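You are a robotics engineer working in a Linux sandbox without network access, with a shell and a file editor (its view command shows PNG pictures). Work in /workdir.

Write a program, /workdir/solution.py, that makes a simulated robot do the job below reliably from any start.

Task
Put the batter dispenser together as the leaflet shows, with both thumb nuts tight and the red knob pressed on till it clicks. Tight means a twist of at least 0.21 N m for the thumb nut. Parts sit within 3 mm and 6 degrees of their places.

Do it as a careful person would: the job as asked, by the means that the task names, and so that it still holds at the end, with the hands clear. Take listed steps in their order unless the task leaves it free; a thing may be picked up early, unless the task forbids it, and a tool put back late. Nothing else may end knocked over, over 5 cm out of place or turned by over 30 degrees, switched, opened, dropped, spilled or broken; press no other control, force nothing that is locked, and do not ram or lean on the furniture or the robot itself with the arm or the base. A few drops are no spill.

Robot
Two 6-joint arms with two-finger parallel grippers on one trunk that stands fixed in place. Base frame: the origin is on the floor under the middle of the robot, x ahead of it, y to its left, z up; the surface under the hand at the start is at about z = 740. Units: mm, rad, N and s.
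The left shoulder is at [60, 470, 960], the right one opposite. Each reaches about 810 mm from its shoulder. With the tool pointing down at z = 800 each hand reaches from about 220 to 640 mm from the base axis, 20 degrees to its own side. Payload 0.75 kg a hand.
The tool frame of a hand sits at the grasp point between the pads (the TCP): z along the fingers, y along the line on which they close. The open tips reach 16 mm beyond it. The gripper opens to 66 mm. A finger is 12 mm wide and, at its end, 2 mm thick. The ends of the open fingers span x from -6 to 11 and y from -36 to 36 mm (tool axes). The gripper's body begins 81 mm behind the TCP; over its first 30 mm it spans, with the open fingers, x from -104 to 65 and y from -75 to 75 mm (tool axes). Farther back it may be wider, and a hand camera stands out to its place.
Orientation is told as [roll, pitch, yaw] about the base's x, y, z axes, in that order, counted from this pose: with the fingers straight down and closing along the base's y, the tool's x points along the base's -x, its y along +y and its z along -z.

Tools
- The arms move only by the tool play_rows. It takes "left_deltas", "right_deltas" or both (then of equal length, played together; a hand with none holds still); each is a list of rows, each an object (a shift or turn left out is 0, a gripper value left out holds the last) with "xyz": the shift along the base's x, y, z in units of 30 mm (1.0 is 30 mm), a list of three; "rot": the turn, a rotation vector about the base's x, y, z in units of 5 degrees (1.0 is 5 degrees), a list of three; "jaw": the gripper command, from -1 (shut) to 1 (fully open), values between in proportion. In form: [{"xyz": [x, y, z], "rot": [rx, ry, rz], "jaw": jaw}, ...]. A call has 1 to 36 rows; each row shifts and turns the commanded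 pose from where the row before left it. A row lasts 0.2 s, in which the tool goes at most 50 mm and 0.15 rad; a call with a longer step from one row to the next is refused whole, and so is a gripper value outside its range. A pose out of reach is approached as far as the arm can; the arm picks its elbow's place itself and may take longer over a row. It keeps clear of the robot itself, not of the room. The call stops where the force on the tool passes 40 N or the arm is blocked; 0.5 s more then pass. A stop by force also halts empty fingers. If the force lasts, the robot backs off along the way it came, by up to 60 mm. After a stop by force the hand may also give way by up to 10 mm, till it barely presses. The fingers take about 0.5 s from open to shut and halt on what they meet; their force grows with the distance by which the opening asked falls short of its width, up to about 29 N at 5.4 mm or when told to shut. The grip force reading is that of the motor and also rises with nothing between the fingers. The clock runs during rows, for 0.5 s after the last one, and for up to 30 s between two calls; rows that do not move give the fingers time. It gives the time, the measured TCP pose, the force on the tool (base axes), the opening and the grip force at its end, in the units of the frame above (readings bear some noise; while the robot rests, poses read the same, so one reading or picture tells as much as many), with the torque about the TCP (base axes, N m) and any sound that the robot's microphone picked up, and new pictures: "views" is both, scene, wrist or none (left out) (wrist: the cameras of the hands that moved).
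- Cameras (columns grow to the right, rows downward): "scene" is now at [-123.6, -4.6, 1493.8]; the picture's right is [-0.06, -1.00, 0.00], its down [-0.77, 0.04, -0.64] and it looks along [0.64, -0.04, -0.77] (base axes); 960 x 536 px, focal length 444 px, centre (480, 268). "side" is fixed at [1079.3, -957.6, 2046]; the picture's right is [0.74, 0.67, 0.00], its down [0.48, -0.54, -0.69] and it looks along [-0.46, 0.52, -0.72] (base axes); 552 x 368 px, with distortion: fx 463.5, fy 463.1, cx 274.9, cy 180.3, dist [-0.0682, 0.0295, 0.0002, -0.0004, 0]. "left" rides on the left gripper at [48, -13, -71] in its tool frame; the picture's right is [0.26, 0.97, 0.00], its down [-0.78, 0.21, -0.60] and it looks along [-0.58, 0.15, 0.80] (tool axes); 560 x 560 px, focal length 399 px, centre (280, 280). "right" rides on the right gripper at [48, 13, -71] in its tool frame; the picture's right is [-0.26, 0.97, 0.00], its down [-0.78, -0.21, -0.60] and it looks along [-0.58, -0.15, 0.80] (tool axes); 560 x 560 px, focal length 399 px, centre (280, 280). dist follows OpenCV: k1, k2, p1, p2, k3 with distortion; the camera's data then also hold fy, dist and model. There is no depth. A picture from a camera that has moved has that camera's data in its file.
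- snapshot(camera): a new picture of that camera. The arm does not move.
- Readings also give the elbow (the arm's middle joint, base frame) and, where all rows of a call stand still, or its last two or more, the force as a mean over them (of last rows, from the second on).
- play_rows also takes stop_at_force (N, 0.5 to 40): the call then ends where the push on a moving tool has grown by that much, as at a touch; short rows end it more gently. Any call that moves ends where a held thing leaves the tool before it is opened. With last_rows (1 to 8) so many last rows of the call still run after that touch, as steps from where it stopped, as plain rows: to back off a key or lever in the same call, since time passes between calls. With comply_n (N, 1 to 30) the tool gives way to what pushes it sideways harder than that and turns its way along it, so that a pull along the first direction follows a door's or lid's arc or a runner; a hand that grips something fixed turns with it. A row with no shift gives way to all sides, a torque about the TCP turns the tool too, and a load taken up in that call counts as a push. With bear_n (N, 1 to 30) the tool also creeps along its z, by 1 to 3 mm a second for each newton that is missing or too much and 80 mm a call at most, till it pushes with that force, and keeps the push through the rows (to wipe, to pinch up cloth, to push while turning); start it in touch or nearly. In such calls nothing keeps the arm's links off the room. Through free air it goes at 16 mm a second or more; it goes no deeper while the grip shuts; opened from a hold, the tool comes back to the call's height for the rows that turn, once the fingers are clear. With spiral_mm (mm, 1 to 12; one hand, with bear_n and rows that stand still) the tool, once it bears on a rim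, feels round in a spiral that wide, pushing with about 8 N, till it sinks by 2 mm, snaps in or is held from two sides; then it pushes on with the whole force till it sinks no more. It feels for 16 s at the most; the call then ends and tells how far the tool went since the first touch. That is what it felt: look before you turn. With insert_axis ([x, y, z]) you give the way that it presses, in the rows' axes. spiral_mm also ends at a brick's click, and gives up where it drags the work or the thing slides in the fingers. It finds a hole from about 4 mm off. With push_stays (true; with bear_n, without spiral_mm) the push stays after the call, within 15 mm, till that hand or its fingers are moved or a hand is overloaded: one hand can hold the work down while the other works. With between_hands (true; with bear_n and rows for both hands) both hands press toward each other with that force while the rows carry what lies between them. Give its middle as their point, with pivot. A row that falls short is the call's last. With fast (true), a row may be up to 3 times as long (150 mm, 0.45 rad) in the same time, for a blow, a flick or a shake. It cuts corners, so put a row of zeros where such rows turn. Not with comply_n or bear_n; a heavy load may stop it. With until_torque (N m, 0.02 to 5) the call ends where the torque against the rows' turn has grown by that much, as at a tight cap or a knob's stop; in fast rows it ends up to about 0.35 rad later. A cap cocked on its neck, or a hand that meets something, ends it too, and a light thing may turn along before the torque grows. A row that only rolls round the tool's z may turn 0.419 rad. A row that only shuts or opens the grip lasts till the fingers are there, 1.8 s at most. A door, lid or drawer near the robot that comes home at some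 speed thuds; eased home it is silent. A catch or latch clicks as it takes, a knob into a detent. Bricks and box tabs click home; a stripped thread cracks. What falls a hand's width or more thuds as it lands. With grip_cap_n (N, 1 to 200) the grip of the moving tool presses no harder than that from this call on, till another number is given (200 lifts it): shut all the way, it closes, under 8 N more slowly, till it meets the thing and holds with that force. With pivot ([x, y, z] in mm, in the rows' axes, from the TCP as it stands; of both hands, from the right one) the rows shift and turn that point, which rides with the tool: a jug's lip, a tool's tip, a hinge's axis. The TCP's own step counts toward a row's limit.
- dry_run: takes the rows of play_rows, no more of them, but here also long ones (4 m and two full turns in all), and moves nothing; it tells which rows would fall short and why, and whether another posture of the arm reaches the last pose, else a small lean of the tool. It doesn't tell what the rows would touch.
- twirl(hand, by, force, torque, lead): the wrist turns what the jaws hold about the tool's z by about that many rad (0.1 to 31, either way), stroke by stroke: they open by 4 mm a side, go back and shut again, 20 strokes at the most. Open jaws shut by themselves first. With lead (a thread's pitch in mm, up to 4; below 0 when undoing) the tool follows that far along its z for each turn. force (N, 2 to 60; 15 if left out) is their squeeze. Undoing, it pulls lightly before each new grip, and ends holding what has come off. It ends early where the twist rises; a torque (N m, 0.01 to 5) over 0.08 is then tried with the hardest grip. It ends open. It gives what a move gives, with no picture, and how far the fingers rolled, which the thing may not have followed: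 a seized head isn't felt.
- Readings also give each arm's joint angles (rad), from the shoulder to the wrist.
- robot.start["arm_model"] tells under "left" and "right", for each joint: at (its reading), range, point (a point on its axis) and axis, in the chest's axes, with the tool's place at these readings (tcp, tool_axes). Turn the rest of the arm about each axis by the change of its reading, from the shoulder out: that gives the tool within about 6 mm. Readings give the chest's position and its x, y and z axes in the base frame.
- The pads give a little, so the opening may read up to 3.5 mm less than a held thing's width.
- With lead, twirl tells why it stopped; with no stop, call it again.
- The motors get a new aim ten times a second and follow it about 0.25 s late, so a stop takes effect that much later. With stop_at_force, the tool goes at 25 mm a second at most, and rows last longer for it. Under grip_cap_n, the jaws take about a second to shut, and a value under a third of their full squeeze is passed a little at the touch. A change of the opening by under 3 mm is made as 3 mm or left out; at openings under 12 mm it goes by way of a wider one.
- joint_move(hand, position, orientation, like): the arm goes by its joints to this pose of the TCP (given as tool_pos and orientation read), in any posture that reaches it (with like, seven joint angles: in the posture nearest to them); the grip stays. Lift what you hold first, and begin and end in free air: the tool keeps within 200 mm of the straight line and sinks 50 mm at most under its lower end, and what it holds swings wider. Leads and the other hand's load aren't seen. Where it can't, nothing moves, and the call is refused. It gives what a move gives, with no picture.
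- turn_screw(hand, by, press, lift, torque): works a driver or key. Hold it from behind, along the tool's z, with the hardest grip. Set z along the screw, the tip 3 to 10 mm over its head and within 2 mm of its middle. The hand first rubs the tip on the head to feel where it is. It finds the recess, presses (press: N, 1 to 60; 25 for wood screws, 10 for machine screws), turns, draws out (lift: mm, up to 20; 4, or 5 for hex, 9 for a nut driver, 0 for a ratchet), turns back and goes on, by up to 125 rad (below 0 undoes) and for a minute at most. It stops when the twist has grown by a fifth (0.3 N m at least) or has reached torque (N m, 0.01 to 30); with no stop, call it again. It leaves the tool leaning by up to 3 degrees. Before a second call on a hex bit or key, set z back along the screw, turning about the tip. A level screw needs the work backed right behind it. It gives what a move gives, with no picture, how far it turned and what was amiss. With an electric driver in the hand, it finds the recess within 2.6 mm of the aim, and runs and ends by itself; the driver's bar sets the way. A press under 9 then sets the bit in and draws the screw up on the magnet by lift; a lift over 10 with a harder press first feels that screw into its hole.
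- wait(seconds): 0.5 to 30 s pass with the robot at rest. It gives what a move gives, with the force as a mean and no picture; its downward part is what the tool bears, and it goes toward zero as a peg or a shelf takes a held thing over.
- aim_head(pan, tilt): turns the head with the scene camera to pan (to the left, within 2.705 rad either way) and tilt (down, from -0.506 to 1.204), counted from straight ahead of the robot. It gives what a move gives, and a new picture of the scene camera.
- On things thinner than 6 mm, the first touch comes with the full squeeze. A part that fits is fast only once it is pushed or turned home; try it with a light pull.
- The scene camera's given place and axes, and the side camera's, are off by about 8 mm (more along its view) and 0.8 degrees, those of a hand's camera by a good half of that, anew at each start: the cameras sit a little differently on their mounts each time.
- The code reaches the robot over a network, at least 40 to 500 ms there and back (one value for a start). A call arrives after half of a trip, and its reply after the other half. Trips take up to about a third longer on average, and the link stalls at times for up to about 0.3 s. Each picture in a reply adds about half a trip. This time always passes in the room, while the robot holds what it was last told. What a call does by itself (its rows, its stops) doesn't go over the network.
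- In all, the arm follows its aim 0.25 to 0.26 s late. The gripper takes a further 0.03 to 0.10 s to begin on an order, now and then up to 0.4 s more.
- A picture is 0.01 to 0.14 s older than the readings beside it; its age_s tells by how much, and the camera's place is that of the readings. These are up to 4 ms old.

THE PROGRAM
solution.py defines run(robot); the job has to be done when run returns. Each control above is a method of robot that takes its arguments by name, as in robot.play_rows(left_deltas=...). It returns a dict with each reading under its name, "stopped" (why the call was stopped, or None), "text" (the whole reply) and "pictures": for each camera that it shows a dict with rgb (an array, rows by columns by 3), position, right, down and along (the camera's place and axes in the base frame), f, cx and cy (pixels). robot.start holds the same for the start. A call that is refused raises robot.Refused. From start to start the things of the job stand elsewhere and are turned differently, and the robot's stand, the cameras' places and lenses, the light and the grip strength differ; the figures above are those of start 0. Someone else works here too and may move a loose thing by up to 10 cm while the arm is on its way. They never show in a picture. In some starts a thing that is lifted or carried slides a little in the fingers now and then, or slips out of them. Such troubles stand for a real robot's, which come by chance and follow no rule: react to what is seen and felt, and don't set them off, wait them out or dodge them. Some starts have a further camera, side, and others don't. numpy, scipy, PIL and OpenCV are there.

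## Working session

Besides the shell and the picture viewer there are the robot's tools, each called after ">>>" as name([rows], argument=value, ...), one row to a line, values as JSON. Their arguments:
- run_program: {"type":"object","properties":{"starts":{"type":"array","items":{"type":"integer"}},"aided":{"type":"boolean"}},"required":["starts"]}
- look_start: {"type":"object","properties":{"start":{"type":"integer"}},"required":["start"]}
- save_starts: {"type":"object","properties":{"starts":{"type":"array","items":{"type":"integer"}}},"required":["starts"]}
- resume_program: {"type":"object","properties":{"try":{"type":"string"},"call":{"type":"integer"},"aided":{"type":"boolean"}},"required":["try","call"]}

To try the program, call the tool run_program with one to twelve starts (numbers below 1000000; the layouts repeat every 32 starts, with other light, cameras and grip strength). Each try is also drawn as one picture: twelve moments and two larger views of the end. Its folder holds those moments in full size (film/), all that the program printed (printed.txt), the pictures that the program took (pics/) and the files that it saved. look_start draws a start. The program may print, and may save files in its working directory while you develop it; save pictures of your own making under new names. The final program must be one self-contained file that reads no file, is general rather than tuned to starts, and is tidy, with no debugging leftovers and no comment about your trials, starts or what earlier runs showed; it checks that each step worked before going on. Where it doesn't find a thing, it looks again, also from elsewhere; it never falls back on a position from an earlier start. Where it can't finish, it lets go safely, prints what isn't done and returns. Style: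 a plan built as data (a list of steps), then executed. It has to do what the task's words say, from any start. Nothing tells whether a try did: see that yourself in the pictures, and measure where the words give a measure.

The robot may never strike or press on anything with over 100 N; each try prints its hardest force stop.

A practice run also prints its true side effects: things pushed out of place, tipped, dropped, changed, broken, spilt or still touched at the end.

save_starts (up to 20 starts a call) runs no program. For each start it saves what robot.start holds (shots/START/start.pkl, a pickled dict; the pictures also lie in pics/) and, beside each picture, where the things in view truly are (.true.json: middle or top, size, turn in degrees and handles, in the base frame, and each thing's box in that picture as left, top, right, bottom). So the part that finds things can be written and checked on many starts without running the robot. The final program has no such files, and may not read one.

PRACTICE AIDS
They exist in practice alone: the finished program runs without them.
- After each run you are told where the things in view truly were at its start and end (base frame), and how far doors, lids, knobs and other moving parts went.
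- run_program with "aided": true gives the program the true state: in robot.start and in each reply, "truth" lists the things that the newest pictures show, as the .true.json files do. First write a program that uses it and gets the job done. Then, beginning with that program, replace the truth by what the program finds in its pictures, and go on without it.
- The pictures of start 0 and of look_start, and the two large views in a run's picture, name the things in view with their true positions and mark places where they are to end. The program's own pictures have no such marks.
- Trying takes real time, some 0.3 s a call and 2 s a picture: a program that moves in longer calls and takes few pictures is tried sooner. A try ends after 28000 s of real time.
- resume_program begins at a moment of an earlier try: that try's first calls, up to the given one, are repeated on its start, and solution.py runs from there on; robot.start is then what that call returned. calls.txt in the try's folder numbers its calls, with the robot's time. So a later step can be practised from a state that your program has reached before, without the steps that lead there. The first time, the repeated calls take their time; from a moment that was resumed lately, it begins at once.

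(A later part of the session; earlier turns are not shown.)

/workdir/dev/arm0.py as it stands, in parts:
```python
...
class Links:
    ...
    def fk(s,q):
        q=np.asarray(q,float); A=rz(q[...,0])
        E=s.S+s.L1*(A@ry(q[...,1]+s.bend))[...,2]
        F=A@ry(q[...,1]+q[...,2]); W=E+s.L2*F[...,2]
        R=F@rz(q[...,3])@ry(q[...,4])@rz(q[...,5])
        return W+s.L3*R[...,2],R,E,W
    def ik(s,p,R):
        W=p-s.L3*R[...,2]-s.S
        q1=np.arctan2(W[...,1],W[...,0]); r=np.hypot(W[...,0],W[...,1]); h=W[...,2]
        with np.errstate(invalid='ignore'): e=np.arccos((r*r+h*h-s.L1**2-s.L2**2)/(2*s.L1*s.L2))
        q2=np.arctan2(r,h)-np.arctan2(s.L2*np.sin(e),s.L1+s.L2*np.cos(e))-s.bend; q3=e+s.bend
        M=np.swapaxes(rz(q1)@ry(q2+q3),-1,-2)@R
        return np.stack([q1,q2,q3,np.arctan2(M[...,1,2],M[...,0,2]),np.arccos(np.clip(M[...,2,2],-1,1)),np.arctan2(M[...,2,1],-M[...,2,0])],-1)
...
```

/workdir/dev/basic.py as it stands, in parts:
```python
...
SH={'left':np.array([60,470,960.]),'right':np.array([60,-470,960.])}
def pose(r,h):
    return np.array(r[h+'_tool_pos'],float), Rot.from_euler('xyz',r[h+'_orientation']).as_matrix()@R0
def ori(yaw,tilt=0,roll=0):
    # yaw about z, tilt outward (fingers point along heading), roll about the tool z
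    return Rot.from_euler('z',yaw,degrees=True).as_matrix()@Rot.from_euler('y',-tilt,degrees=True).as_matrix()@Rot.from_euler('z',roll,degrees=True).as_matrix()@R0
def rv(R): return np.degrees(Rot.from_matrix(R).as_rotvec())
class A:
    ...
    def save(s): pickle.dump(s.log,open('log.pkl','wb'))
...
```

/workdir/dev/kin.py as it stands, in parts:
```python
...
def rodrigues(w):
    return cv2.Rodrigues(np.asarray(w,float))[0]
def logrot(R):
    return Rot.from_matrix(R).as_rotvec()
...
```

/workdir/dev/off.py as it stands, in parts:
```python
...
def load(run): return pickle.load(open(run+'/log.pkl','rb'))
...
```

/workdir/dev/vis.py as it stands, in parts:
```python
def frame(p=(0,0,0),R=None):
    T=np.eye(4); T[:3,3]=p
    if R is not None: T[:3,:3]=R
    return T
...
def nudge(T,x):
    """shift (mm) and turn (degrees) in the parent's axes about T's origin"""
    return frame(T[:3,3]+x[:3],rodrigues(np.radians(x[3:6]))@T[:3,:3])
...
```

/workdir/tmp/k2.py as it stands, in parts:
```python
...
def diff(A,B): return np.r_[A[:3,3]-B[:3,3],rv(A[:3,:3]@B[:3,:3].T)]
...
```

View /workdir/start0/pics/000_scene.png

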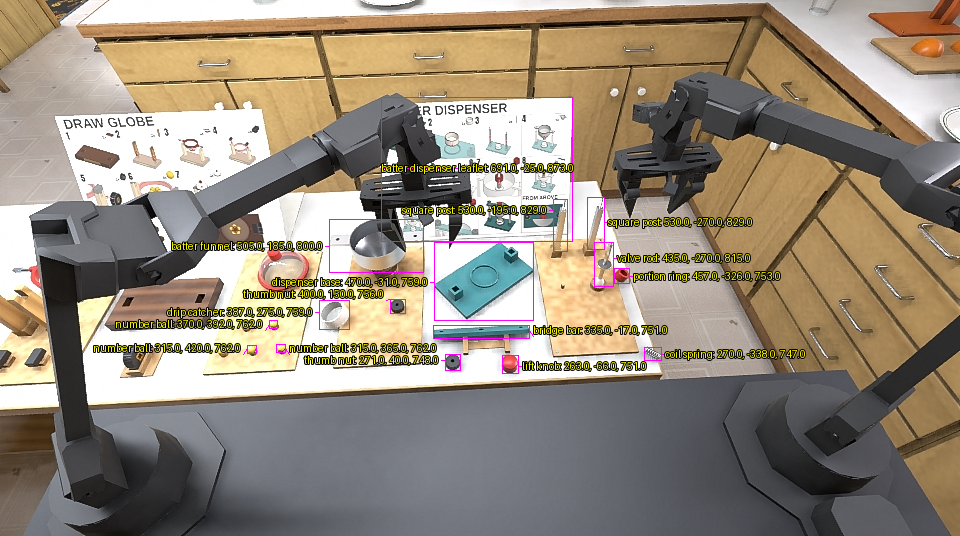

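```bash
cd /workdir && head -80 runs/007_start1/printed.txt | cut -c1-160; cat tmp/tab.py; cat tmp/show.py
```

```text
    [-4.   -0.6  -5.   -0.23  0.4   0.31] [ 3.5 11.  10.   3.5  3.5  3.5]
    [ 2.5  -1.7   2.6   0.26 -0.11 -0.49] [ 1.1 11.   7.7  3.5  2.1  3.4]
    [-1.   -0.5  -0.7  -0.4  -0.1   0.31] [ 1.  11.   6.2  3.5  2.1  3.4]
    [ 0.2   2.3   0.4   0.43  0.05 -0.09] [ 1.4 11.   4.3  1.1  2.1  3.4]
    [ 1.4  -0.2   0.1   0.09 -0.15  0.08] [ 1.4 11.5  5.1  1.   3.   2. ]
    [ 0.2  -1.1   0.2  -0.11  0.2   0.08] [ 2.4 11.5  5.1  1.   3.   3.7]
big 6
small 6
small 3
small 1
small 6
    [-0.41  2.51  0.29  0.67  0.03  0.02] [ 3.2 12.8  2.8  2.   1.   1.1]
    [ 0.39 -0.29  0.29 -0.05 -0.32  0.36] [ 3.2 12.8  2.8  2.   1.   2.7]
    [-0.41 -0.79  0.29  0.12  0.18 -0.39] [ 3.2 12.8  2.8  1.   1.   2.7]
    [ 0.29  0.11 -1.01 -0.13  0.04  0.3 ] [ 3.  12.8  2.8  1.   1.   1. ]
    [ 0.69  0.61  1.89  0.39 -0.4  -0.1 ] [ 2.9 10.9  2.5  1.   1.   1. ]
    [-0.81 -0.69  1.99 -0.13  0.04  0.01] [ 2.9 12.5  2.2  1.   1.   1.2]
small 6
    [ 3.92  0.92 -3.08 -0.55  0.04 -0.03] [ 2.9 12.5  2.9  1.   1.3  1.2]
    [ 1.42  1.92  1.12  0.44 -0.31 -0.2 ] [ 2.8 12.7  2.9  1.   1.3  1.2]
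    [-0.48 -0.78 -0.48 -0.25  0.08  0.2 ] [ 2.8 12.7  2.9  1.   1.   1.2]
    [ 0.12 -0.18 -0.58  0.09  0.08 -0.2 ] [ 2.3 12.7  3.3  1.   1.   1. ]
small 3
creep [-0.28 -0.38 -0.78  0.09  0.08 -0.2 ]
down [ 0.22 -0.28  1.02 -0.06 -0.01 -0.03]
down [-1.38 -0.08 -1.08 -0.18  0.19 -0.03]
down [-0.38  0.42 -0.28  0.08 -0.25  0.09]
down [ 0.12 -0.28 -1.08 -0.13  0.22  0.2 ]
    [ 1.1   0.6  -3.3   0.11  0.25  0.2 ] [ 3.2 12.9  4.4  1.1  1.   1.1]
    [ 1.3  -1.1   0.4   0.07 -0.06 -0.27] [ 3.2 12.4  3.9  1.1  1.7  1. ]
    [-1.1  -0.5  -0.6  -0.32  0.27  0.02] [ 3.2 12.1  3.3  1.2  1.7  1.3]
    [ 0.9   0.6   0.1   0.23 -0.32  0.09] [ 3.2 11.9  2.4  1.2  1.   1.3]
    [ 0.1   0.2  -0.3   0.14  0.02  0.07] [ 3.2 11.9  3.   1.2  2.3  2.4]
big 4
small 6
small 6
small 6
small 6
    [-3.73  2.14 -4.48 -0.14 -0.33 -0.01] [ 3.  15.3  6.1  3.8  3.1  4.9]
    [ 1.77  2.74  5.92  0.53 -0.42  0.1 ] [ 3.2 15.3  6.1  3.8  3.1  4.9]
    [-1.53 -0.06 -1.38 -0.    0.37 -0.13] [ 3.2 15.3  4.5  5.3  3.3  3.8]
    [ 1.67 -0.56  0.82  0.   -0.25  0.  ] [ 3.2 15.3  3.7  5.3  3.3  3.1]
    [-1.53 -0.26 -1.78 -0.05  0.41  0.1 ] [ 3.2 15.3  1.9  2.9  3.1  4.4]
    [-0.03 -0.26 -0.88  0.    0.02 -0.3 ] [ 3.2 15.3  3.1  1.9  2.   4.4]
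small 6
    [-3.37 -6.44  1.33  0.36  0.1   0.05] [ 1.8 15.3  3.1  1.   2.2  2. ]
    [-0.07 -0.64 -0.57 -0.41  0.06 -0.07] [ 1.5 14.4  3.1  1.   2.2  1. ]
    [-0.17  1.96  0.63  0.5  -0.08  0.14] [ 1.8 14.4  3.1  1.   1.   1. ]
    [ 1.23  0.76  0.83  0.27 -0.37 -0.25] [ 1.8 14.4  3.1  1.   3.4  1. ]
    [-1.57 -2.04 -0.37 -0.66  0.4   0.26] [ 1.8 14.4  3.1  1.   3.4  1. ]
    [ 0.43  1.26 -0.07  0.44 -0.17 -0.02] [ 1.8 14.4  3.1  2.   1.   1. ]
small 6
creep [ 0.83 -0.44  0.33 -0.09 -0.27 -0.04]
down [-1.67 -0.74 -1.67 -0.41  0.61  0.06]
down [ 1.13  1.26  2.73  0.66 -0.35 -0.19]
down [-1.37 -2.74 -1.07 -0.46  0.1   0.04]
down [ 1.13  1.16 -0.47  0.11 -0.03 -0.07]
    [-1.9   1.1   7.3   0.54 -0.6  -0.04] [ 1.8 15.3  2.9  1.3  3.8  1. ]
    [-0.8  -1.6  -0.3  -0.16  0.43  0.19] [ 1.  15.5  3.8  1.3  3.8  1. ]
    [ 1.4  -0.7  -0.9  -0.17  0.07 -0.32] [ 2.2 15.5  3.8  1.   4.9  1. ]
    [ 1.6   1.5   1.1   0.41 -0.49  0.02] [ 2.2 14.7  4.1  2.2  4.9  1.7]
    [-1.4  -2.1  -3.2  -0.7   0.59 -0.1 ] [ 2.2 12.3  4.1  2.2  2.5  1.7]
    [ 0.6   1.2   0.3   0.47 -0.24  0.31] [ 2.2 11.5  4.1  3.   1.   1.7]
big 6
small 6
small 6
small 6
small 6
    [-1.12  5.67  2.18  0.17 -0.46  0.35] [ 4.2 12.3  6.1  2.8  2.7  1.8]
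    [ 0.28 -0.93 -0.82 -0.12  0.   -0.39] [ 3.7 12.7  6.1  3.4  2.4  4.2]
    [-1.42  0.67 -0.32  0.2   0.03  0.29] [ 2.7 12.7  7.8  3.4  4.4  4.2]
    [ 1.58 -0.23  0.68 -0.25  0.03 -0.28] [ 1.9 11.5  7.8  2.4  4.4  2.6]
    [-1.52 -1.63 -0.42  0.05  0.3   0.01] [ 2.5 10.   5.4  1.   3.5  1. ]
    [ 0.38  0.37  1.98  0.29 -0.04 -0.11] [ 2.5 11.8  5.5  2.2  3.5  1.5]
small 6
    [ 1.43  1.55 -5.35 -0.15  0.29  0.23] [ 2.5 11.8  5.5  2.2  3.5  1.5]
    [ 0.93  0.45 -0.65 -0.23 -0.17  0.12] [ 2.5 13.6  7.6  2.2  3.5  1.5]
    [-0.87  0.25 -0.55  0.2  -0.01  0.23] [ 2.9 13.6  7.6  1.2  1.1  1. ]
    [-1.37 -1.15 -0.15 -0.27  0.24 -0.22] [ 2.9 14.   8.6  1.5  1.   1. ]
    [ 0.53  1.15  1.15  0.13 -0.09 -0.05] [ 2.9 14.   8.6  1.5  1.7  1.6]
import json, glob, pickle, numpy as np
def truth(s):
    T=[]
    for f in glob.glob(f'shots/{s}/pics/*.true.json'):
        for t in json.load(open(f))['things']:
            if not any(u['name']==t['name'] and u['centre']==t['centre'] for u in T): T.append(t)
    return T
if __name__=='__main__':
  for s in range(32):
    d=pickle.load(open(f'shots/{s}/start.pkl','rb'))
    p=d['pictures']['scene']
    print(s,'cam',p['position'].round(0),'f',round(p['f']),p['rgb'].shape[:2],'dist' in p,d['head pan, tilt'],'side' in d['pictures'],'L',np.round(d['left_tool_pos']),'R',np.round(d['right_tool_pos']), d['pictures']['left']['f'], d['pictures']['left']['rgb'].shape[:2], 'dist' in d['pictures']['left'],d['chest position'])
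import pickle,cv2,numpy as np,sys
def img(r,c=None):
    ps=r['pictures']; c=c or [k for k in ps if k in('left','right')][0]
    return cv2.imdecode(ps[c]['rgb'],1)
def sheet(ims,out='tmp/m.png',cols=3):
    ims=list(ims)
    while len(ims)%cols: ims.append(np.zeros_like(ims[0]))
    cv2.imwrite(out,np.vstack([np.hstack(ims[i:i+cols]) for i in range(0,len(ims),cols)]))
if __name__=='__main__':
    L=pickle.load(open(sys.argv[1]+'/log.pkl','rb')); ims=[]
    for i in map(int,sys.argv[2:]):
        im=cv2.rotate(img(L[i]),cv2.ROTATE_180); cv2.putText(im,str(i),(5,25),0,0.9,(0,255,0),2); ims.append(im)
    sheet(ims)
```

```bash
cd /workdir && head -c 1500 runs/007_start1/calls.txt; echo; python3 - <<'E'
import pickle,numpy as np
np.set_printoptions(suppress=True,precision=1,linewidth=200)
L=pickle.load(open('runs/007_start1/log.pkl','rb'))
print(L[3]['text'])
print({k:v for k,v in L[3].items() if k not in('text','pictures')})
E
```

```text
1 2.5 s play_rows
2 3.9 s play_rows
3 5.3 s play_rows
4 6.7 s play_rows
5 8.1 s play_rows
6 9.5 s play_rows
7 11.0 s play_rows
8 12.4 s play_rows
9 13.8 s play_rows
10 15.2 s play_rows
11 16.6 s play_rows
12 18.0 s play_rows
13 19.4 s play_rows
14 20.8 s play_rows
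15 22.2 s play_rows
16 23.6 s play_rows
17 25.0 s play_rows
18 26.5 s play_rows
19 27.9 s play_rows
20 29.3 s play_rows
21 30.7 s play_rows
22 32.1 s play_rows
23 33.5 s play_rows
24 34.9 s play_rows
25 36.2 s play_rows
26 37.7 s play_rows
27 39.2 s play_rows
28 40.6 s play_rows
29 42.0 s play_rows
30 43.5 s play_rows
31 44.9 s play_rows
32 46.2 s play_rows
33 51.9 s wait
34 53.2 s play_rows
35 54.7 s play_rows
36 56.1 s play_rows
37 57.5 s play_rows
38 59.9 s play_rows
39 61.3 s play_rows
40 62.7 s play_rows
41 64.1 s play_rows
42 65.5 s play_rows
43 66.9 s play_rows
44 68.3 s play_rows
45 69.9 s play_rows
46 71.3 s play_rows
47 72.7 s play_rows
48 74.1 s play_rows
49 75.5 s play_rows
50 76.9 s play_rows
51 78.3 s play_rows
52 79.7 s play_rows
53 81.1 s play_rows
54 82.5 s play_rows
55 83.9 s play_rows
56 85.3 s play_rows
57 86.7 s play_rows
58 88.1 s play_rows
59 89.5 s play_rows
60 90.9 s play_rows
61 92.3 s play_rows
62 93.7 s play_rows
63 95.1 s play_rows
64 96.5 s play_rows
65 97.9 s play_rows
66 99.3 s play_rows
67 100.8 s play_rows
68 102.2 s play_rows
69 103.6 s play_rows
70 105.1 s play_rows
71 106.5 s play_rows
72 107.9 s play_rows
73 109.3 s play_rows
74 110.7 s play_rows
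75 112.1 s play_rows
76 113.5 s 
time: 5.3
left_tool_pos: [287.7, 16.6, 1045.1]
left_orientation: [0.016, 0.009, -0.005]
left_force: [2.2, -4.3, 2.2]
left_wrist_torque: [0.2, 0.02, 0.05]
left_gripper_width: 66.0
left_finger_force: 0.0
left_joint angles: [1.105, 0.606, 0.0, 0.723, 0.002, 1.831, 1.1]
left_elbow: [159.1, 273.9, 1172.7]
right_tool_pos: [399.0, -200.5, 949.3]
right_orientation: [-0.007, 0.002, 0.529]
right_force: [-6.7, -4.8, -2.9]
right_wrist_torque: [0.13, -0.18, 0.02]
right_gripper_width: 66.0
right_finger_force: 0.0
right_joint angles: [0.674, 0.297, 0.0, 1.546, -0.007, 1.302, 0.147]
right_elbow: [173.0, -380.0, 1229.0]
right joints allow a turn about the tool's z of: [2.793, -3.142]
chest position: [0.1, -0.0, 960.1]
chest axes: [[1.0, 0.0, 0.0], [0.0, 1.0, 0.0], [0.0, 0.0, 1.0]]
{'stopped': None, 'time': 5.3, 'left_tool_pos': [287.7, 16.6, 1045.1], 'left_orientation': [0.016, 0.009, -0.005], 'left_force': [2.2, -4.3, 2.2], 'left_wrist_torque': [0.2, 0.02, 0.05], 'left_gripper_width': 66.0, 'left_finger_force': 0.0, 'left_joint angles': [1.105, 0.606, 0.0, 0.723, 0.002, 1.831, 1.1], 'left_elbow': [159.1, 273.9, 1172.7], 'right_tool_pos': [399.0, -200.5, 949.3], 'right_orientation': [-0.007, 0.002, 0.529], 'right_force': [-6.7, -4.8, -2.9], 'right_wrist_torque': [0.13, -0.18, 0.02], 'right_gripper_width': 66.0, 'right_finger_force': 0.0, 'right_joint angles': [0.674, 0.297, 0.0, 1.546, -0.007, 1.302, 0.147], 'right_elbow': [173.0, -380.0, 1229.0], "right joints allow a turn about the tool's z of": [2.793, -3.142], 'chest position': [0.1, -0.0, 960.1], 'chest axes': [[1.0, 0.0, 0.0], [0.0, 1.0, 0.0], [0.0, 0.0, 1.0]], 'truth': [{'name': 'dispenser base', 'centre': [423.0, -20.0, 759.0], 'size': [190.0, 110.0, 38.0], 'yaw': -88.0, 'tilt': 0, 'foot_top_z': [740.0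, 778.0]}, {'name': 'drip catcher', 'centre': [309.0, 282.0, 758.0], 'size': [52.0, 52.0, 26.0], 'yaw': 113.0, 'tilt': 12, 'foot_top_z': [738.0, 778.0]}, {'name': 'square post', 'centre': [530.0, -195.0, 829.0], 'size': [12.0, 12.0, 163.0], 'yaw': -90.0, 'tilt': 0, 'foot_top_z': [748.0, 911.0]}, {'name': 'square post', 'centre': [530.0, -270.0, 829.0], 'size': [12.0, 12.0, 163.0], 'yaw': -90.0, 'tilt': 0, 'foot_top_z': [748.0, 911.0]}, {'name': 'batter funnel', 'centre': [505.0, 185.0, 800.0], 'size': [186.0, 107.0, 105.0], 'yaw': -90.0, 'tilt': 0, 'foot_top_z': [748.0, 853.0]}, {'name': 'valve rod', 'centre': [435.0, -270.0, 815.0], 'size': [28.0, 28.0, 134.0], 'yaw': -90.0, 'tilt': 0, 'foot_top_z': [748.0, 882.0]}, {'name': 'coil spring', 'centre': [456.0, -226.0, 763.0], 'size': [15.0, 15.0, 30.0], 'yaw': -14.0, 'tilt': 0, 'foot_top_z': [748.0, 778.0]}, {'name': 'portion ring', 'centre': [540.0, -151.0, 757.0], 'size': [27.0, 27.0, 18.0], 'yaw': -80.0, 'tilt': 0, 'foot_top_z': [748.0, 766.0]}, {'name': 'bridge bar', 'centre': [311.0, -28.0, 754.0], 'size': [186.0, 26.0, 8.0], 'yaw': -92.0, 'tilt': 0, 'foot_top_z': [750.0, 758.0]}, {'name': 'thumb nut', 'centre': [255.0, -57.0, 748.0], 'size': [28.0, 28.0, 17.0], 'yaw': -75.0, 'tilt': 0, 'foot_top_z': [740.0, 757.0]}, {'name': 'thumb nut', 'centre': [335.0, 147.0, 756.0], 'size': [28.0, 28.0, 17.0], 'yaw': 78.0, 'tilt': 0, 'foot_top_z': [748.0, 765.0]}, {'name': 'lift knob', 'centre': [254.0, -176.0, 751.0], 'size': [30.0, 30.0, 23.0], 'yaw': 4.0, 'tilt': 0, 'foot_top_z': [740.0, 763.0]}, {'name': 'batter dispenser leaflet', 'centre': [691.0, -25.0, 873.0], 'size': [420.0, 193.0, 265.0], 'yaw': -90.0, 'tilt': 0, 'foot_top_z': [740.0, 1005.0]}], 'tag': '', 'cmd': {}}
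```

```bash
cd /workdir && cat > dev/arm1.py <<'E'
class Arm:
    def __init__(s,bench,name):
        s.b=bench; s.name=name; s.links=Links(bench.reply,name)
        s.err=np.zeros(15)
        s.lag=np.c_[np.zeros(6),[3.5,11,8,2.5,3,2.5]]/1000
        s.cov=np.array([np.diag([.008,.002])**2]*6)
        s.aim=s.q
    @property
    def q(s): return s.links.ik(*pose(s.b.reply,s.name))
    def tool(s,q=None):
        p,R=s.links.fk((s.q if q is None else q)+np.radians(s.err[:6]))[:2]
        return frame(p+s.err[6:9],R)
    def joints(s,T): return s.links.ik(T[...,:3,3]-s.err[6:9],T[...,:3,:3])-np.radians(s.err[:6])
    def rows(s,aims):
        p,R=s.links.fk(np.array(aims))[:2]
        return [{'xyz':list((p[i+1]-p[i])/30),'rot':list(rv(R[i+1]@R[i].T)/5)} for i in range(len(p)-1)]
    def lost(s):
        s.aim=s.q; s.cov[:,0,0]+=.008**2
    def play(s,qs,jaw=None,views='none',rest=True,press=False,tag='',wait=2,dead=5e-4,**kw):
        q0=s.q; aims=[s.aim]; prev=q0; way=np.zeros(6); bias,band=s.lag.T
        for q in qs:
            mv=abs(q-prev)>dead; way=np.where(mv,np.sign(q-prev),way)
            prev=np.where(mv,q,prev); aims.append(np.where(mv,q+bias+way*band,aims[-1]))
        peak=aims[-1]
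        if rest: aims+=[peak]*wait+[peak-.8*way*band]
        rows=s.rows(aims)
        if jaw is not None: rows[0]['jaw']=jaw
        r=s.b.call('play_rows',tag,**{s.name+'_deltas':rows},views=views,**kw)
        q=s.q; s.aim=aims[-1]
        ok=not r['stopped'] and 'out of reach' not in r['text']
        if not ok: print('STOP',r['stopped'],[r[k] for k in r if 'reach' in k]); s.lost()
        far=np.linalg.norm(q-q0)
        s.cov+=np.diag([.02*far+2e-4,.004*far+1e-4])**2
        if ok and not press:
            for j in np.flatnonzero(way):
                h=np.array([1,way[j]]); k=s.cov[j]@h/(h@s.cov[j]@h+6e-4**2)
                s.lag[j]+=k*(peak[j]-q[j]-h@s.lag[j]); s.cov[j]-=np.outer(k,h@s.cov[j])
            s.lag[:,1]=np.clip(s.lag[:,1],.0005,.02)
        return r
    def line(s,T,step=25):
        A=s.tool(); w=logrot(T[:3,:3]@A[:3,:3].T); d=T[:3,3]-A[:3,3]
        n=int(max(np.linalg.norm(d)/step,np.linalg.norm(w)/(.1*min(step,25)/25)))+1
        qs=[s.joints(frame(A[:3,3]+d*t,rodrigues(w*t)@A[:3,:3])) for t in np.arange(1,n+1)/n]
        assert np.isfinite(qs).all()
        return qs
    def slide(s,T,step=25,**kw):
        qs=s.line(T,step)
        while len(qs)>32: s.play(qs[:32]); qs=s.line(T,step)
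        return s.play(qs,**kw)
    def swing(s,T,**kw):
        q=s.joints(T); assert np.isfinite(q).all()
        while True:
            qs=np.linspace(s.q,q,21); p,R=s.links.fk(qs)[:2]
            n=max(np.linalg.norm(np.diff(p,axis=0),axis=1).max()*20/30,max(np.linalg.norm(rv(R[i+1]@R[i].T)) for i in range(20))*20/6)
            qs=np.linspace(s.q,q,int(n)+2)[1:]
            if len(qs)<=32: return s.play(qs,**kw)
            s.play(qs[:32])
    def miss(s,T):
        A=s.tool(); return np.r_[A[:3,3]-T[:3,3],rv(A[:3,:3]@T[:3,:3].T)]
    def settle(s,T,tol=.3,tries=6,show=False):
        for i in range(tries):
            e=s.miss(T)
            if show: print('   ',e,(s.lag.T*1000).round(1).tolist())
            if np.linalg.norm(e[:2])<tol and abs(e[2])<2*tol and np.linalg.norm(e[3:])<tol: return i
            s.slide(T)
        return tries
    def grip(s,w,n=4,**kw):
        s.b.call('play_rows','',**{s.name+'_deltas':[{'jaw':w/33-1}]+[{}]*n},**kw)
        return s.b.reply[s.name+'_gripper_width']
class Bench:
    def __init__(s,robot):
        s.robot=robot; s.reply=robot.start; s.log=[]; s.cmd={}
        s.arms={h:Arm(s,h) for h in SH}; s.keep(s.reply,'start')
    keep=A.keep; save=A.save
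    def call(s,name,tag='',**kw):
        r=getattr(s.robot,name)(**kw)
        if name=='snapshot': r={**s.reply,**r}
        s.reply=r; s.keep(r,tag); s.log[-1]['kw']=kw; return r
E
cat > dev/e4.py <<'E'
def run(robot):
    b=Bench(robot); rng=np.random.default_rng(0)
    a=b.arms['right']
    for P,R in(([400,-200,950],ori(30)),([420,-30,960],ori(50,25)),([330,-120,830],ori(50,0))):
        T=frame(P,R); a.swing(T); print('big',a.settle(T,show=True))
        for i in range(5):
            T2=nudge(T,np.r_[rng.normal(0,2,3),rng.normal(0,.3,3)])
            print('small',a.settle(T2,show=i>3))
        b.call('wait',seconds=5); print('creep',a.miss(T2))
        for i in range(4):
            T2=frame([0,0,-3])@T2; a.slide(T2); print('down',a.miss(T2))
    b.save()
E
cat dev/basic.py dev/kin.py dev/vis.py dev/arm0.py dev/arm1.py dev/e4.py > solution.py
```

```text
(no output)
```

>>> run_program(starts=[1])

```text
start 1: the program ran to its end; ended at 171 s after 110 calls; force stops 0; side effects: none; picture: runs/008_start1/film.png
truly, at the start (base frame, mm): dispenser base middle [423.0, -20.0, 759.0], turned -88.0 degrees; drip catcher middle [309.0, 282.0, 758.0], turned 113.0 degrees; square post middle [530.0, -195.0, 829.0], turned -90.0 degrees; square post middle [530.0, -270.0, 829.0], turned -90.0 degrees; batter funnel middle [505.0, 185.0, 800.0], turned -90.0 degrees; valve rod middle [435.0, -270.0, 815.0], turned -90.0 degrees; coil spring middle [456.0, -226.0, 763.0], turned -14.0 degrees; portion ring middle [540.0, -151.0, 757.0], turned -80.0 degrees; bridge bar middle [311.0, -28.0, 754.0], turned -92.0 degrees; thumb nut middle [255.0, -57.0, 748.0], turned -75.0 degrees; thumb nut middle [335.0, 147.0, 756.0], turned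 78.0 degrees; lift knob middle [254.0, -176.0, 751.0], turned 4.0 degrees
truly, at the end (base frame, mm): dispenser base middle [423.0, -20.0, 759.0], turned -88.0 degrees; drip catcher middle [309.0, 282.0, 758.0], turned 113.0 degrees; square post middle [530.0, -195.0, 829.0], turned -90.0 degrees; square post middle [530.0, -270.0, 829.0], turned -90.0 degrees; batter funnel middle [505.0, 185.0, 800.0], turned -90.0 degrees; valve rod middle [435.0, -270.0, 815.0], turned -90.0 degrees; coil spring middle [456.0, -226.0, 763.0], turned -14.0 degrees; portion ring middle [540.0, -151.0, 757.0], turned -80.0 degrees; bridge bar middle [311.0, -28.0, 754.0], turned -92.0 degrees; thumb nut middle [255.0, -57.0, 748.0], turned -75.0 degrees; thumb nut middle [335.0, 147.0, 756.0], turned 78.0 degrees; lift knob middle [254.0, -176.0, 751.0], turned 4.0 degrees; batter dispenser leaflet middle [691.0, -25.0, 873.0], turned -90.0 degrees
05] [[1.3, -4.6, -17.3, -5.3, 13.2, 5.7], [1.0, 15.1, 6.5, 0.5, 4.2, 1.6]]
    [-1.3  -1.1  -2.1  -0.32  0.27  0.02] [[1.3, -4.5, -19.4, -5.3, 12.2, 5.7], [1.0, 15.1, 5.5, 0.5, 4.0, 1.6]]
big 6
small 6
small 6
small 6
small 6
    [ 5.58  2.21 -0.06 -0.54  0.43  0.43] [[2.5, -2.4, -18.0, -7.1, 9.1, 5.1], [2.8, 14.1, 5.3, 2.5, 1.8, 1.4]]
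    [ 0.58  1.01 -2.36 -0.08 -0.09  0.27] [[2.2, -7.1, -16.7, -7.0, 12.4, 8.8], [2.7, 14.7, 5.4, 2.5, 1.6, 1.8]]
    [-0.22  0.31 -0.96  0.04  0.15 -0.07] [[2.2, -8.0, -16.8, -7.0, 12.8, 8.4], [2.7, 14.8, 5.4, 2.5, 1.8, 1.8]]
    [-0.22  0.51  0.04 -0.05 -0.05  0.12] [[2.2, -8.3, -16.8, -6.6, 12.5, 8.8], [2.7, 14.8, 5.4, 2.5, 1.7, 1.5]]
    [-0.02  0.51  2.44  0.3  -0.08 -0.13] [[2.1, -7.1, -16.1, -7.2, 12.6, 7.9], [2.8, 14.7, 5.5, 2.1, 1.6, 1.1]]
    [-0.32 -0.49 -0.86 -0.24  0.18 -0.14] [[2.1, -7.8, -15.6, -6.5, 12.6, 6.6], [2.8, 14.2, 5.6, 1.8, 1.6, 1.8]]
small 6
creep [-0.32 -0.59  0.04 -0.24  0.18 -0.2 ]
down [-0.72  0.71  0.74  0.1  -0.04  0.23]
down [-0.42 -0.09 -1.46 -0.2   0.21 -0.12]
down [-0.02  0.31  0.74  0.02  0.03 -0.17]
down [-0.42 -0.29  0.14  0.08  0.11 -0.01]
    [ 1.2  -0.    2.9   0.22 -0.18  0.13] [[3.5, -1.8, -14.7, -7.1, 7.9, 6.8], [3.0, 14.6, 5.6, 2.0, 2.0, 2.6]]
    [-1.2  -0.8   0.9  -0.07 -0.09  0.19] [[2.5, 1.1, -18.0, -7.1, 8.1, 6.9], [2.9, 14.8, 5.4, 2.0, 1.8, 2.6]]
    [-0.5  -0.3  -1.2  -0.16 -0.01  0.08] [[1.8, 0.3, -18.7, -5.7, 8.1, 6.9], [3.5, 14.7, 6.1, 2.1, 1.8, 2.6]]
    [ 1.6   0.5   1.6   0.15 -0.27 -0.21] [[2.2, 1.2, -17.6, -4.5, 8.1, 4.9], [3.3, 13.8, 5.4, 2.2, 1.8, 4.4]]
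    [-0.7  -0.7   0.1   0.15  0.18  0.02] [[2.9, 2.4, -19.8, -6.9, 8.1, 6.8], [3.6, 14.4, 4.4, 1.9, 1.8, 3.5]]
    [ 0.4   0.3   0.9   0.25 -0.06 -0.1 ] [[3.3, 3.4, -20.2, -8.0, 9.3, 7.1], [3.8, 14.7, 4.6, 3.0, 2.1, 3.7]]
big 6
small 6
small 6
small 4
small 6
    [ 2.66  2.44 -0.36 -0.62  0.05 -1.  ] [[2.5, 4.9, -20.8, -1.9, 9.3, 1.8], [3.6, 12.6, 5.4, 1.4, 0.6, 2.1]]
    [ 0.36  1.44 -0.56  0.18  0.28  0.09] [[3.4, 1.4, -16.2, -6.8, 7.7, 6.6], [3.4, 13.2, 6.2, 0.8, 0.7, 1.5]]
    [-1.64 -0.96  0.14 -0.17  0.04 -0.09] [[2.2, 3.5, -19.5, -6.0, 7.3, 4.0], [2.8, 12.9, 5.8, 0.5, 0.8, 0.6]]
    [-0.14 -0.26  0.34  0.03  0.1  -0.03] [[2.6, 4.0, -19.8, -7.0, 6.7, 4.7], [2.6, 13.2, 5.9, 0.5, 0.8, 0.5]]
small 3
creep [ 0.66  0.84  0.74  0.34 -0.15 -0.03]
down [ 0.46 -0.16  0.74  0.02 -0.26  0.08]
down [-0.04  0.74  0.44  0.16 -0.01  0.2 ]
down [ 0.86  0.34 -0.16  0.02 -0.26 -0.37]
down [-0.24  0.34 -0.66 -0.1   0.13  0.09]
```

```bash
cd /workdir && cat > tmp/j1.py <<'E'
exec(open('dev/off.py').read()); exec(open('dev/arm0.py').read())
import sys
L=load(sys.argv[1]); K=Links(L[0],'right')
p,R=pose(L[0],'right'); q=K.ik(p,R)
np.set_printoptions(precision=1,floatmode='fixed',sign=' ')
f=lambda a:' '.join(f'{x*1000:6.1f}' for x in a)
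for i,r in enumerate(L[1:int(sys.argv[3])],1):
    rows=r['kw'].get('right_deltas',[]); A=[K.ik(p,R)]
    for w in rows:
        p=p+30*np.array(w.get('xyz',[0,0,0])); R=rodrigues(np.radians(5*np.array(w.get('rot',[0,0,0]))))@R; A.append(K.ik(p,R))
    q1=K.ik(*pose(r,'right'))
    if i>=int(sys.argv[2]) and len(A)>2: print(i,'pk-q0',f(A[-2]-q),'| dq',f(q1-q),'| pk-q1',f(A[-2]-q1),'| end-q1',f(A[-1]-q1))
    q=q1
E
python3 tmp/j1.py runs/008_start1 2 40
```

```text
2 pk-q0   -6.8  -13.6  -33.8   -7.7   22.5   11.0 | dq   -5.7   -1.4  -14.2   -2.8   10.9    8.1 | pk-q1   -1.2  -12.2  -19.6   -4.9   11.6    2.8 | end-q1    1.6   -3.5  -13.7   -2.8    9.6    1.0
3 pk-q0    5.8   -3.5   -4.8   -2.8    6.5   -1.8 | dq    0.2   -1.1    8.6    0.3   -5.5   -3.9 | pk-q1    5.6   -2.4  -13.4   -3.1   12.0    2.1 | end-q1    4.4   -2.4  -19.0   -3.1   13.8    2.5
4 pk-q0    8.3   10.7  -28.4   -3.1   17.0    2.5 | dq    1.3    1.2  -12.2   -0.0   11.0   -3.7 | pk-q1    7.0    9.5  -16.2   -3.1    6.0    6.2 | end-q1    4.9    0.8  -12.5   -3.1    5.4    6.2
5 pk-q0    8.5    0.8   -5.8   -3.1    1.8    6.9 | dq    1.5   -0.2    1.6   -0.4   -4.4    3.6 | pk-q1    7.0    0.9   -7.4   -2.6    6.2    3.3 | end-q1    4.6    0.9  -10.4   -2.6    6.6    2.9
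6 pk-q0    7.5    0.9   -5.7   -2.6    5.1    2.9 | dq    1.5    0.2   -1.0    0.2    1.8   -2.5 | pk-q1    6.0    0.7   -4.7   -2.8    3.3    5.4 | end-q1    3.5    0.7   -8.1   -2.8    4.0    5.4
7 pk-q0   -0.4    0.7   -3.0   -2.8    1.7    6.0 | dq   -1.7   -1.1    1.7    0.0   -0.6    0.3 | pk-q1    1.3    1.8   -4.6   -2.8    2.2    5.8 | end-q1    3.8    1.8   -8.5   -2.8    3.3    5.3
8 pk-q0   10.6   23.2  -28.1  -12.4    3.3   11.9 | dq    4.7    7.6  -12.1   -8.3   -1.4    8.9 | pk-q1    5.8   15.5  -16.0   -4.1    4.7    2.9 | end-q1    3.6    6.8  -12.0   -2.0    4.7    2.2
9 pk-q0    0.2   19.9  -12.0    1.6    8.9    0.4 | dq   -0.0    3.3   -0.9    2.4    6.3   -1.7 | pk-q1    0.2   16.6  -11.1   -0.8    2.6    2.1 | end-q1    2.3    7.2  -11.1   -2.8    1.3    2.7
10 pk-q0   -0.2   18.0   -5.1   -5.9   -2.5    2.7 | dq    0.8    5.6    2.2   -2.9   -6.4    0.6 | pk-q1   -1.0   12.4   -7.3   -3.0    3.9    2.1 | end-q1    1.2    2.9  -11.4   -1.6    4.5    2.1
11 pk-q0   -1.7  -12.5  -17.9    0.7    6.0    1.6 | dq   -1.1    0.9   -6.3    1.9    4.0   -3.6 | pk-q1   -0.6  -13.4  -11.6   -1.2    2.0    5.2 | end-q1    1.7   -4.0   -7.8   -2.4    1.5    5.8
12 pk-q0    1.7  -16.5   -0.8   -4.2   -0.1    7.9 | dq    0.4   -2.7    2.4   -0.8   -4.6    2.6 | pk-q1    1.3  -13.7   -3.2   -3.4    4.5    5.2 | end-q1    1.3   -3.4   -6.3   -2.4    4.9    4.8
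13 pk-q0   -1.1  -14.3   -1.8   -2.4    6.4    4.8 | dq   -0.2   -0.2    0.3    0.0   -0.1   -0.2 | pk-q1   -1.0  -14.1   -2.2   -2.4    6.5    5.0 | end-q1    1.4   -3.6   -5.6   -2.4    6.1    5.0
14 pk-q0    9.9  -37.4   36.9    1.7  -10.8   12.2 | dq    6.5  -24.4   39.4    4.2  -14.6    7.4 | pk-q1    3.4  -13.0   -2.5   -2.5    3.8    4.7 | end-q1    1.0   -2.4   -6.2   -3.5    4.5    4.3
15 pk-q0   -3.6   13.9   -1.8   -6.0    4.5    4.3 | dq   -2.2   -1.0    6.0   -1.7   -2.7    2.3 | pk-q1   -1.5   14.9   -7.8   -4.3    7.2    1.9 | end-q1    0.7    4.3  -11.5   -3.4    7.2    1.9
16 pk-q0    0.7   16.1  -19.3   -3.4    8.5    1.0 | dq   -1.1    0.5   -2.1    0.5    4.6   -2.3 | pk-q1    1.8   15.6  -17.2   -3.9    3.9    3.3 | end-q1    1.8    4.7  -13.7   -3.9    3.2    3.7
17 pk-q0    5.2   16.1  -19.4   -3.9    1.7    3.7 | dq    0.7    3.7   -2.0   -2.6   -4.3    3.4 | pk-q1    4.5   12.5  -17.4   -1.4    6.0    0.3 | end-q1    2.4    1.4  -13.3   -1.4    6.4    0.3
18 pk-q0    5.0  -15.8  -17.9   -0.0    8.1   -0.4 | dq    3.4   -5.7   -2.3   -0.7    4.0   -1.4 | pk-q1    1.6  -10.2  -15.6    0.7    4.1    1.0 | end-q1   -0.6    0.7  -11.4   -0.2    3.7    1.5
19 pk-q0   -4.7   17.5   -4.6    2.6    2.6   -0.4 | dq   -3.4    4.2    2.8    1.5    1.9   -3.9 | pk-q1   -1.3   13.3   -7.4    1.1    0.7    3.4 | end-q1    0.7    3.1  -11.5   -0.1    1.1    4.2
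20 pk-q0   -7.9   24.8  -43.9   10.4    7.3   -8.8 | dq   -4.8   12.3  -27.5    7.7    3.9   -7.9 | pk-q1   -3.1   12.5  -16.3    2.8    3.4   -0.9 | end-q1   -1.3    2.3  -12.5    1.4    2.5   -0.2
21 pk-q0   -5.1   16.6  -19.7   -8.3    9.4   -1.2 | dq   -5.4    3.9   -5.9   -6.7    6.0   -6.6 | pk-q1    0.4   12.6  -13.7   -1.6    3.5    5.4 | end-q1    2.3    2.6   -9.9   -0.1    2.7    6.2
22 pk-q0    6.7    2.6   -2.8   -0.1    2.7   10.1 | dq    3.5   -0.6    0.9   -0.0   -0.3    5.5 | pk-q1    3.2    3.2   -3.7   -0.1    3.0    4.5 | end-q1    1.3    3.2   -7.4   -0.1    3.0    3.9
23 pk-q0    1.3    3.2   -2.4   -0.1    3.0    3.9 | dq   -0.0   -0.4    0.9   -0.0   -0.5   -0.0 | pk-q1    1.4    3.5   -3.3   -0.1    3.5    4.0 | end-q1    1.4    3.5   -7.4   -0.1    3.5    4.0
24 pk-q0    1.4   13.5   -2.9   -0.1    4.2    4.0 | dq   -0.9    1.8    2.8    2.4   -2.9   -1.6 | pk-q1    2.3   11.6   -5.7   -2.4    7.2    5.5 | end-q1    2.3    1.6   -9.9   -2.4    6.4    5.5
25 pk-q0    2.3  -13.9  -16.5   -3.9    9.3    6.0 | dq    1.3   -3.4    0.9    0.0    2.4   -0.7 | pk-q1    1.0  -10.6  -17.5   -3.9    6.9    6.7 | end-q1    1.0   -0.6  -13.5   -2.5    5.9    6.1
26 pk-q0   -1.8   14.8  -19.1   -5.5    7.4    7.9 | dq   -3.5    0.2   -0.6   -1.0    0.6    3.8 | pk-q1    1.7   14.6  -18.4   -4.5    6.8    4.1 | end-q1    3.4    5.1  -14.0   -2.7    5.8    3.3
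28 pk-q0    6.9   18.7   -1.3   -5.7   -2.0    1.9 | dq    2.5    1.1    7.4   -3.1   -8.0   -1.6 | pk-q1    4.4   17.7   -8.8   -2.6    6.0    3.4 | end-q1    3.0    7.9  -13.4   -0.8    7.1    4.1
29 pk-q0    3.0   22.7   -4.5    2.4   -1.2    4.1 | dq    0.0    7.7    1.5    5.2   -2.9   -0.4 | pk-q1    3.0   15.0   -6.0   -2.8    1.7    4.6 | end-q1    3.0    4.9  -10.3   -4.6    2.2    4.6
30 pk-q0    3.0   17.5    0.8   -8.1   -9.4    5.7 | dq    0.6    3.1    7.5   -5.5  -11.8    4.3 | pk-q1    2.4   14.4   -6.7   -2.6    2.4    1.5 | end-q1    2.4    4.3  -11.1   -1.7    3.4    0.8
31 pk-q0    2.4   16.8   -0.7    0.1   -7.1   -1.8 | dq   -0.1    1.6    5.6    1.7   -9.5   -3.5 | pk-q1    2.4   15.2   -6.3   -1.6    2.4    1.7 | end-q1    2.4    5.2  -10.7   -2.3    3.5    2.1
32 pk-q0  219.9  173.3 -284.0   -5.7 -326.3 -128.7 | dq  219.8  162.6 -256.5   -0.3 -334.8 -135.4 | pk-q1    0.1   10.7  -27.5   -5.4    8.5    6.7 | end-q1   -1.3    0.7  -23.1   -4.7    9.7    7.1
33 pk-q0   -7.3  -18.2  -37.4   -7.6   16.8   12.5 | dq   -8.3    0.2  -14.8   -2.2    0.5    4.6 | pk-q1    0.9  -18.5  -22.7   -5.5   16.2    7.9 | end-q1    2.2   -8.6  -17.9   -4.7   15.3    7.5
34 pk-q0    5.1  -22.9   -8.0   -4.7   21.5    7.5 | dq    1.7   -1.7    2.7    0.1    3.0    4.2 | pk-q1    3.4  -21.2  -10.7   -4.8   18.5    3.3 | end-q1    3.0   -9.6  -15.3   -4.8   15.5    3.3
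35 pk-q0    5.0  -22.8   -8.6   -4.8   19.9    2.7 | dq    3.0   -2.1    2.6   -3.3    2.5   -0.7 | pk-q1    2.0  -20.7  -11.2   -1.5   17.3    3.4 | end-q1    1.0   -8.6  -16.7   -1.5   13.9    4.0
36 pk-q0   -0.5  -21.0  -24.9   -0.4   13.9    1.2 | dq   -0.9   -2.3   -1.4    4.8   -3.4   -2.8 | pk-q1    0.4  -18.8  -23.5   -5.2   17.3    4.0 | end-q1    1.2   -6.6  -18.1   -5.9   17.3    5.2
37 pk-q0    1.2   12.1  -10.0   -7.4   20.6    5.2 | dq    0.8    1.4    6.2   -1.6    5.4   -0.1 | pk-q1    0.5   10.7  -16.2   -5.8   15.2    5.3 | end-q1    0.5   -1.4  -21.4   -5.4   11.8    5.3
38 pk-q0   -0.3   -1.4  -30.2   -5.4    6.0    5.3 | dq   -0.7   -1.1   -1.0    0.2   -5.9   -0.7 | pk-q1    0.4   -0.3  -29.2   -5.6   11.9    6.1 | end-q1    1.2   -0.3  -24.8   -5.6   15.1    6.1
39 pk-q0    3.9  -24.7   -7.0   -1.8    7.6    3.4 | dq    1.4   -7.6    7.1   -3.0   -4.4    6.6 | pk-q1    2.5  -17.2  -14.1    1.2   12.1   -3.2 | end-q1    1.7   -5.1  -19.1    0.8   14.3   -1.9
```

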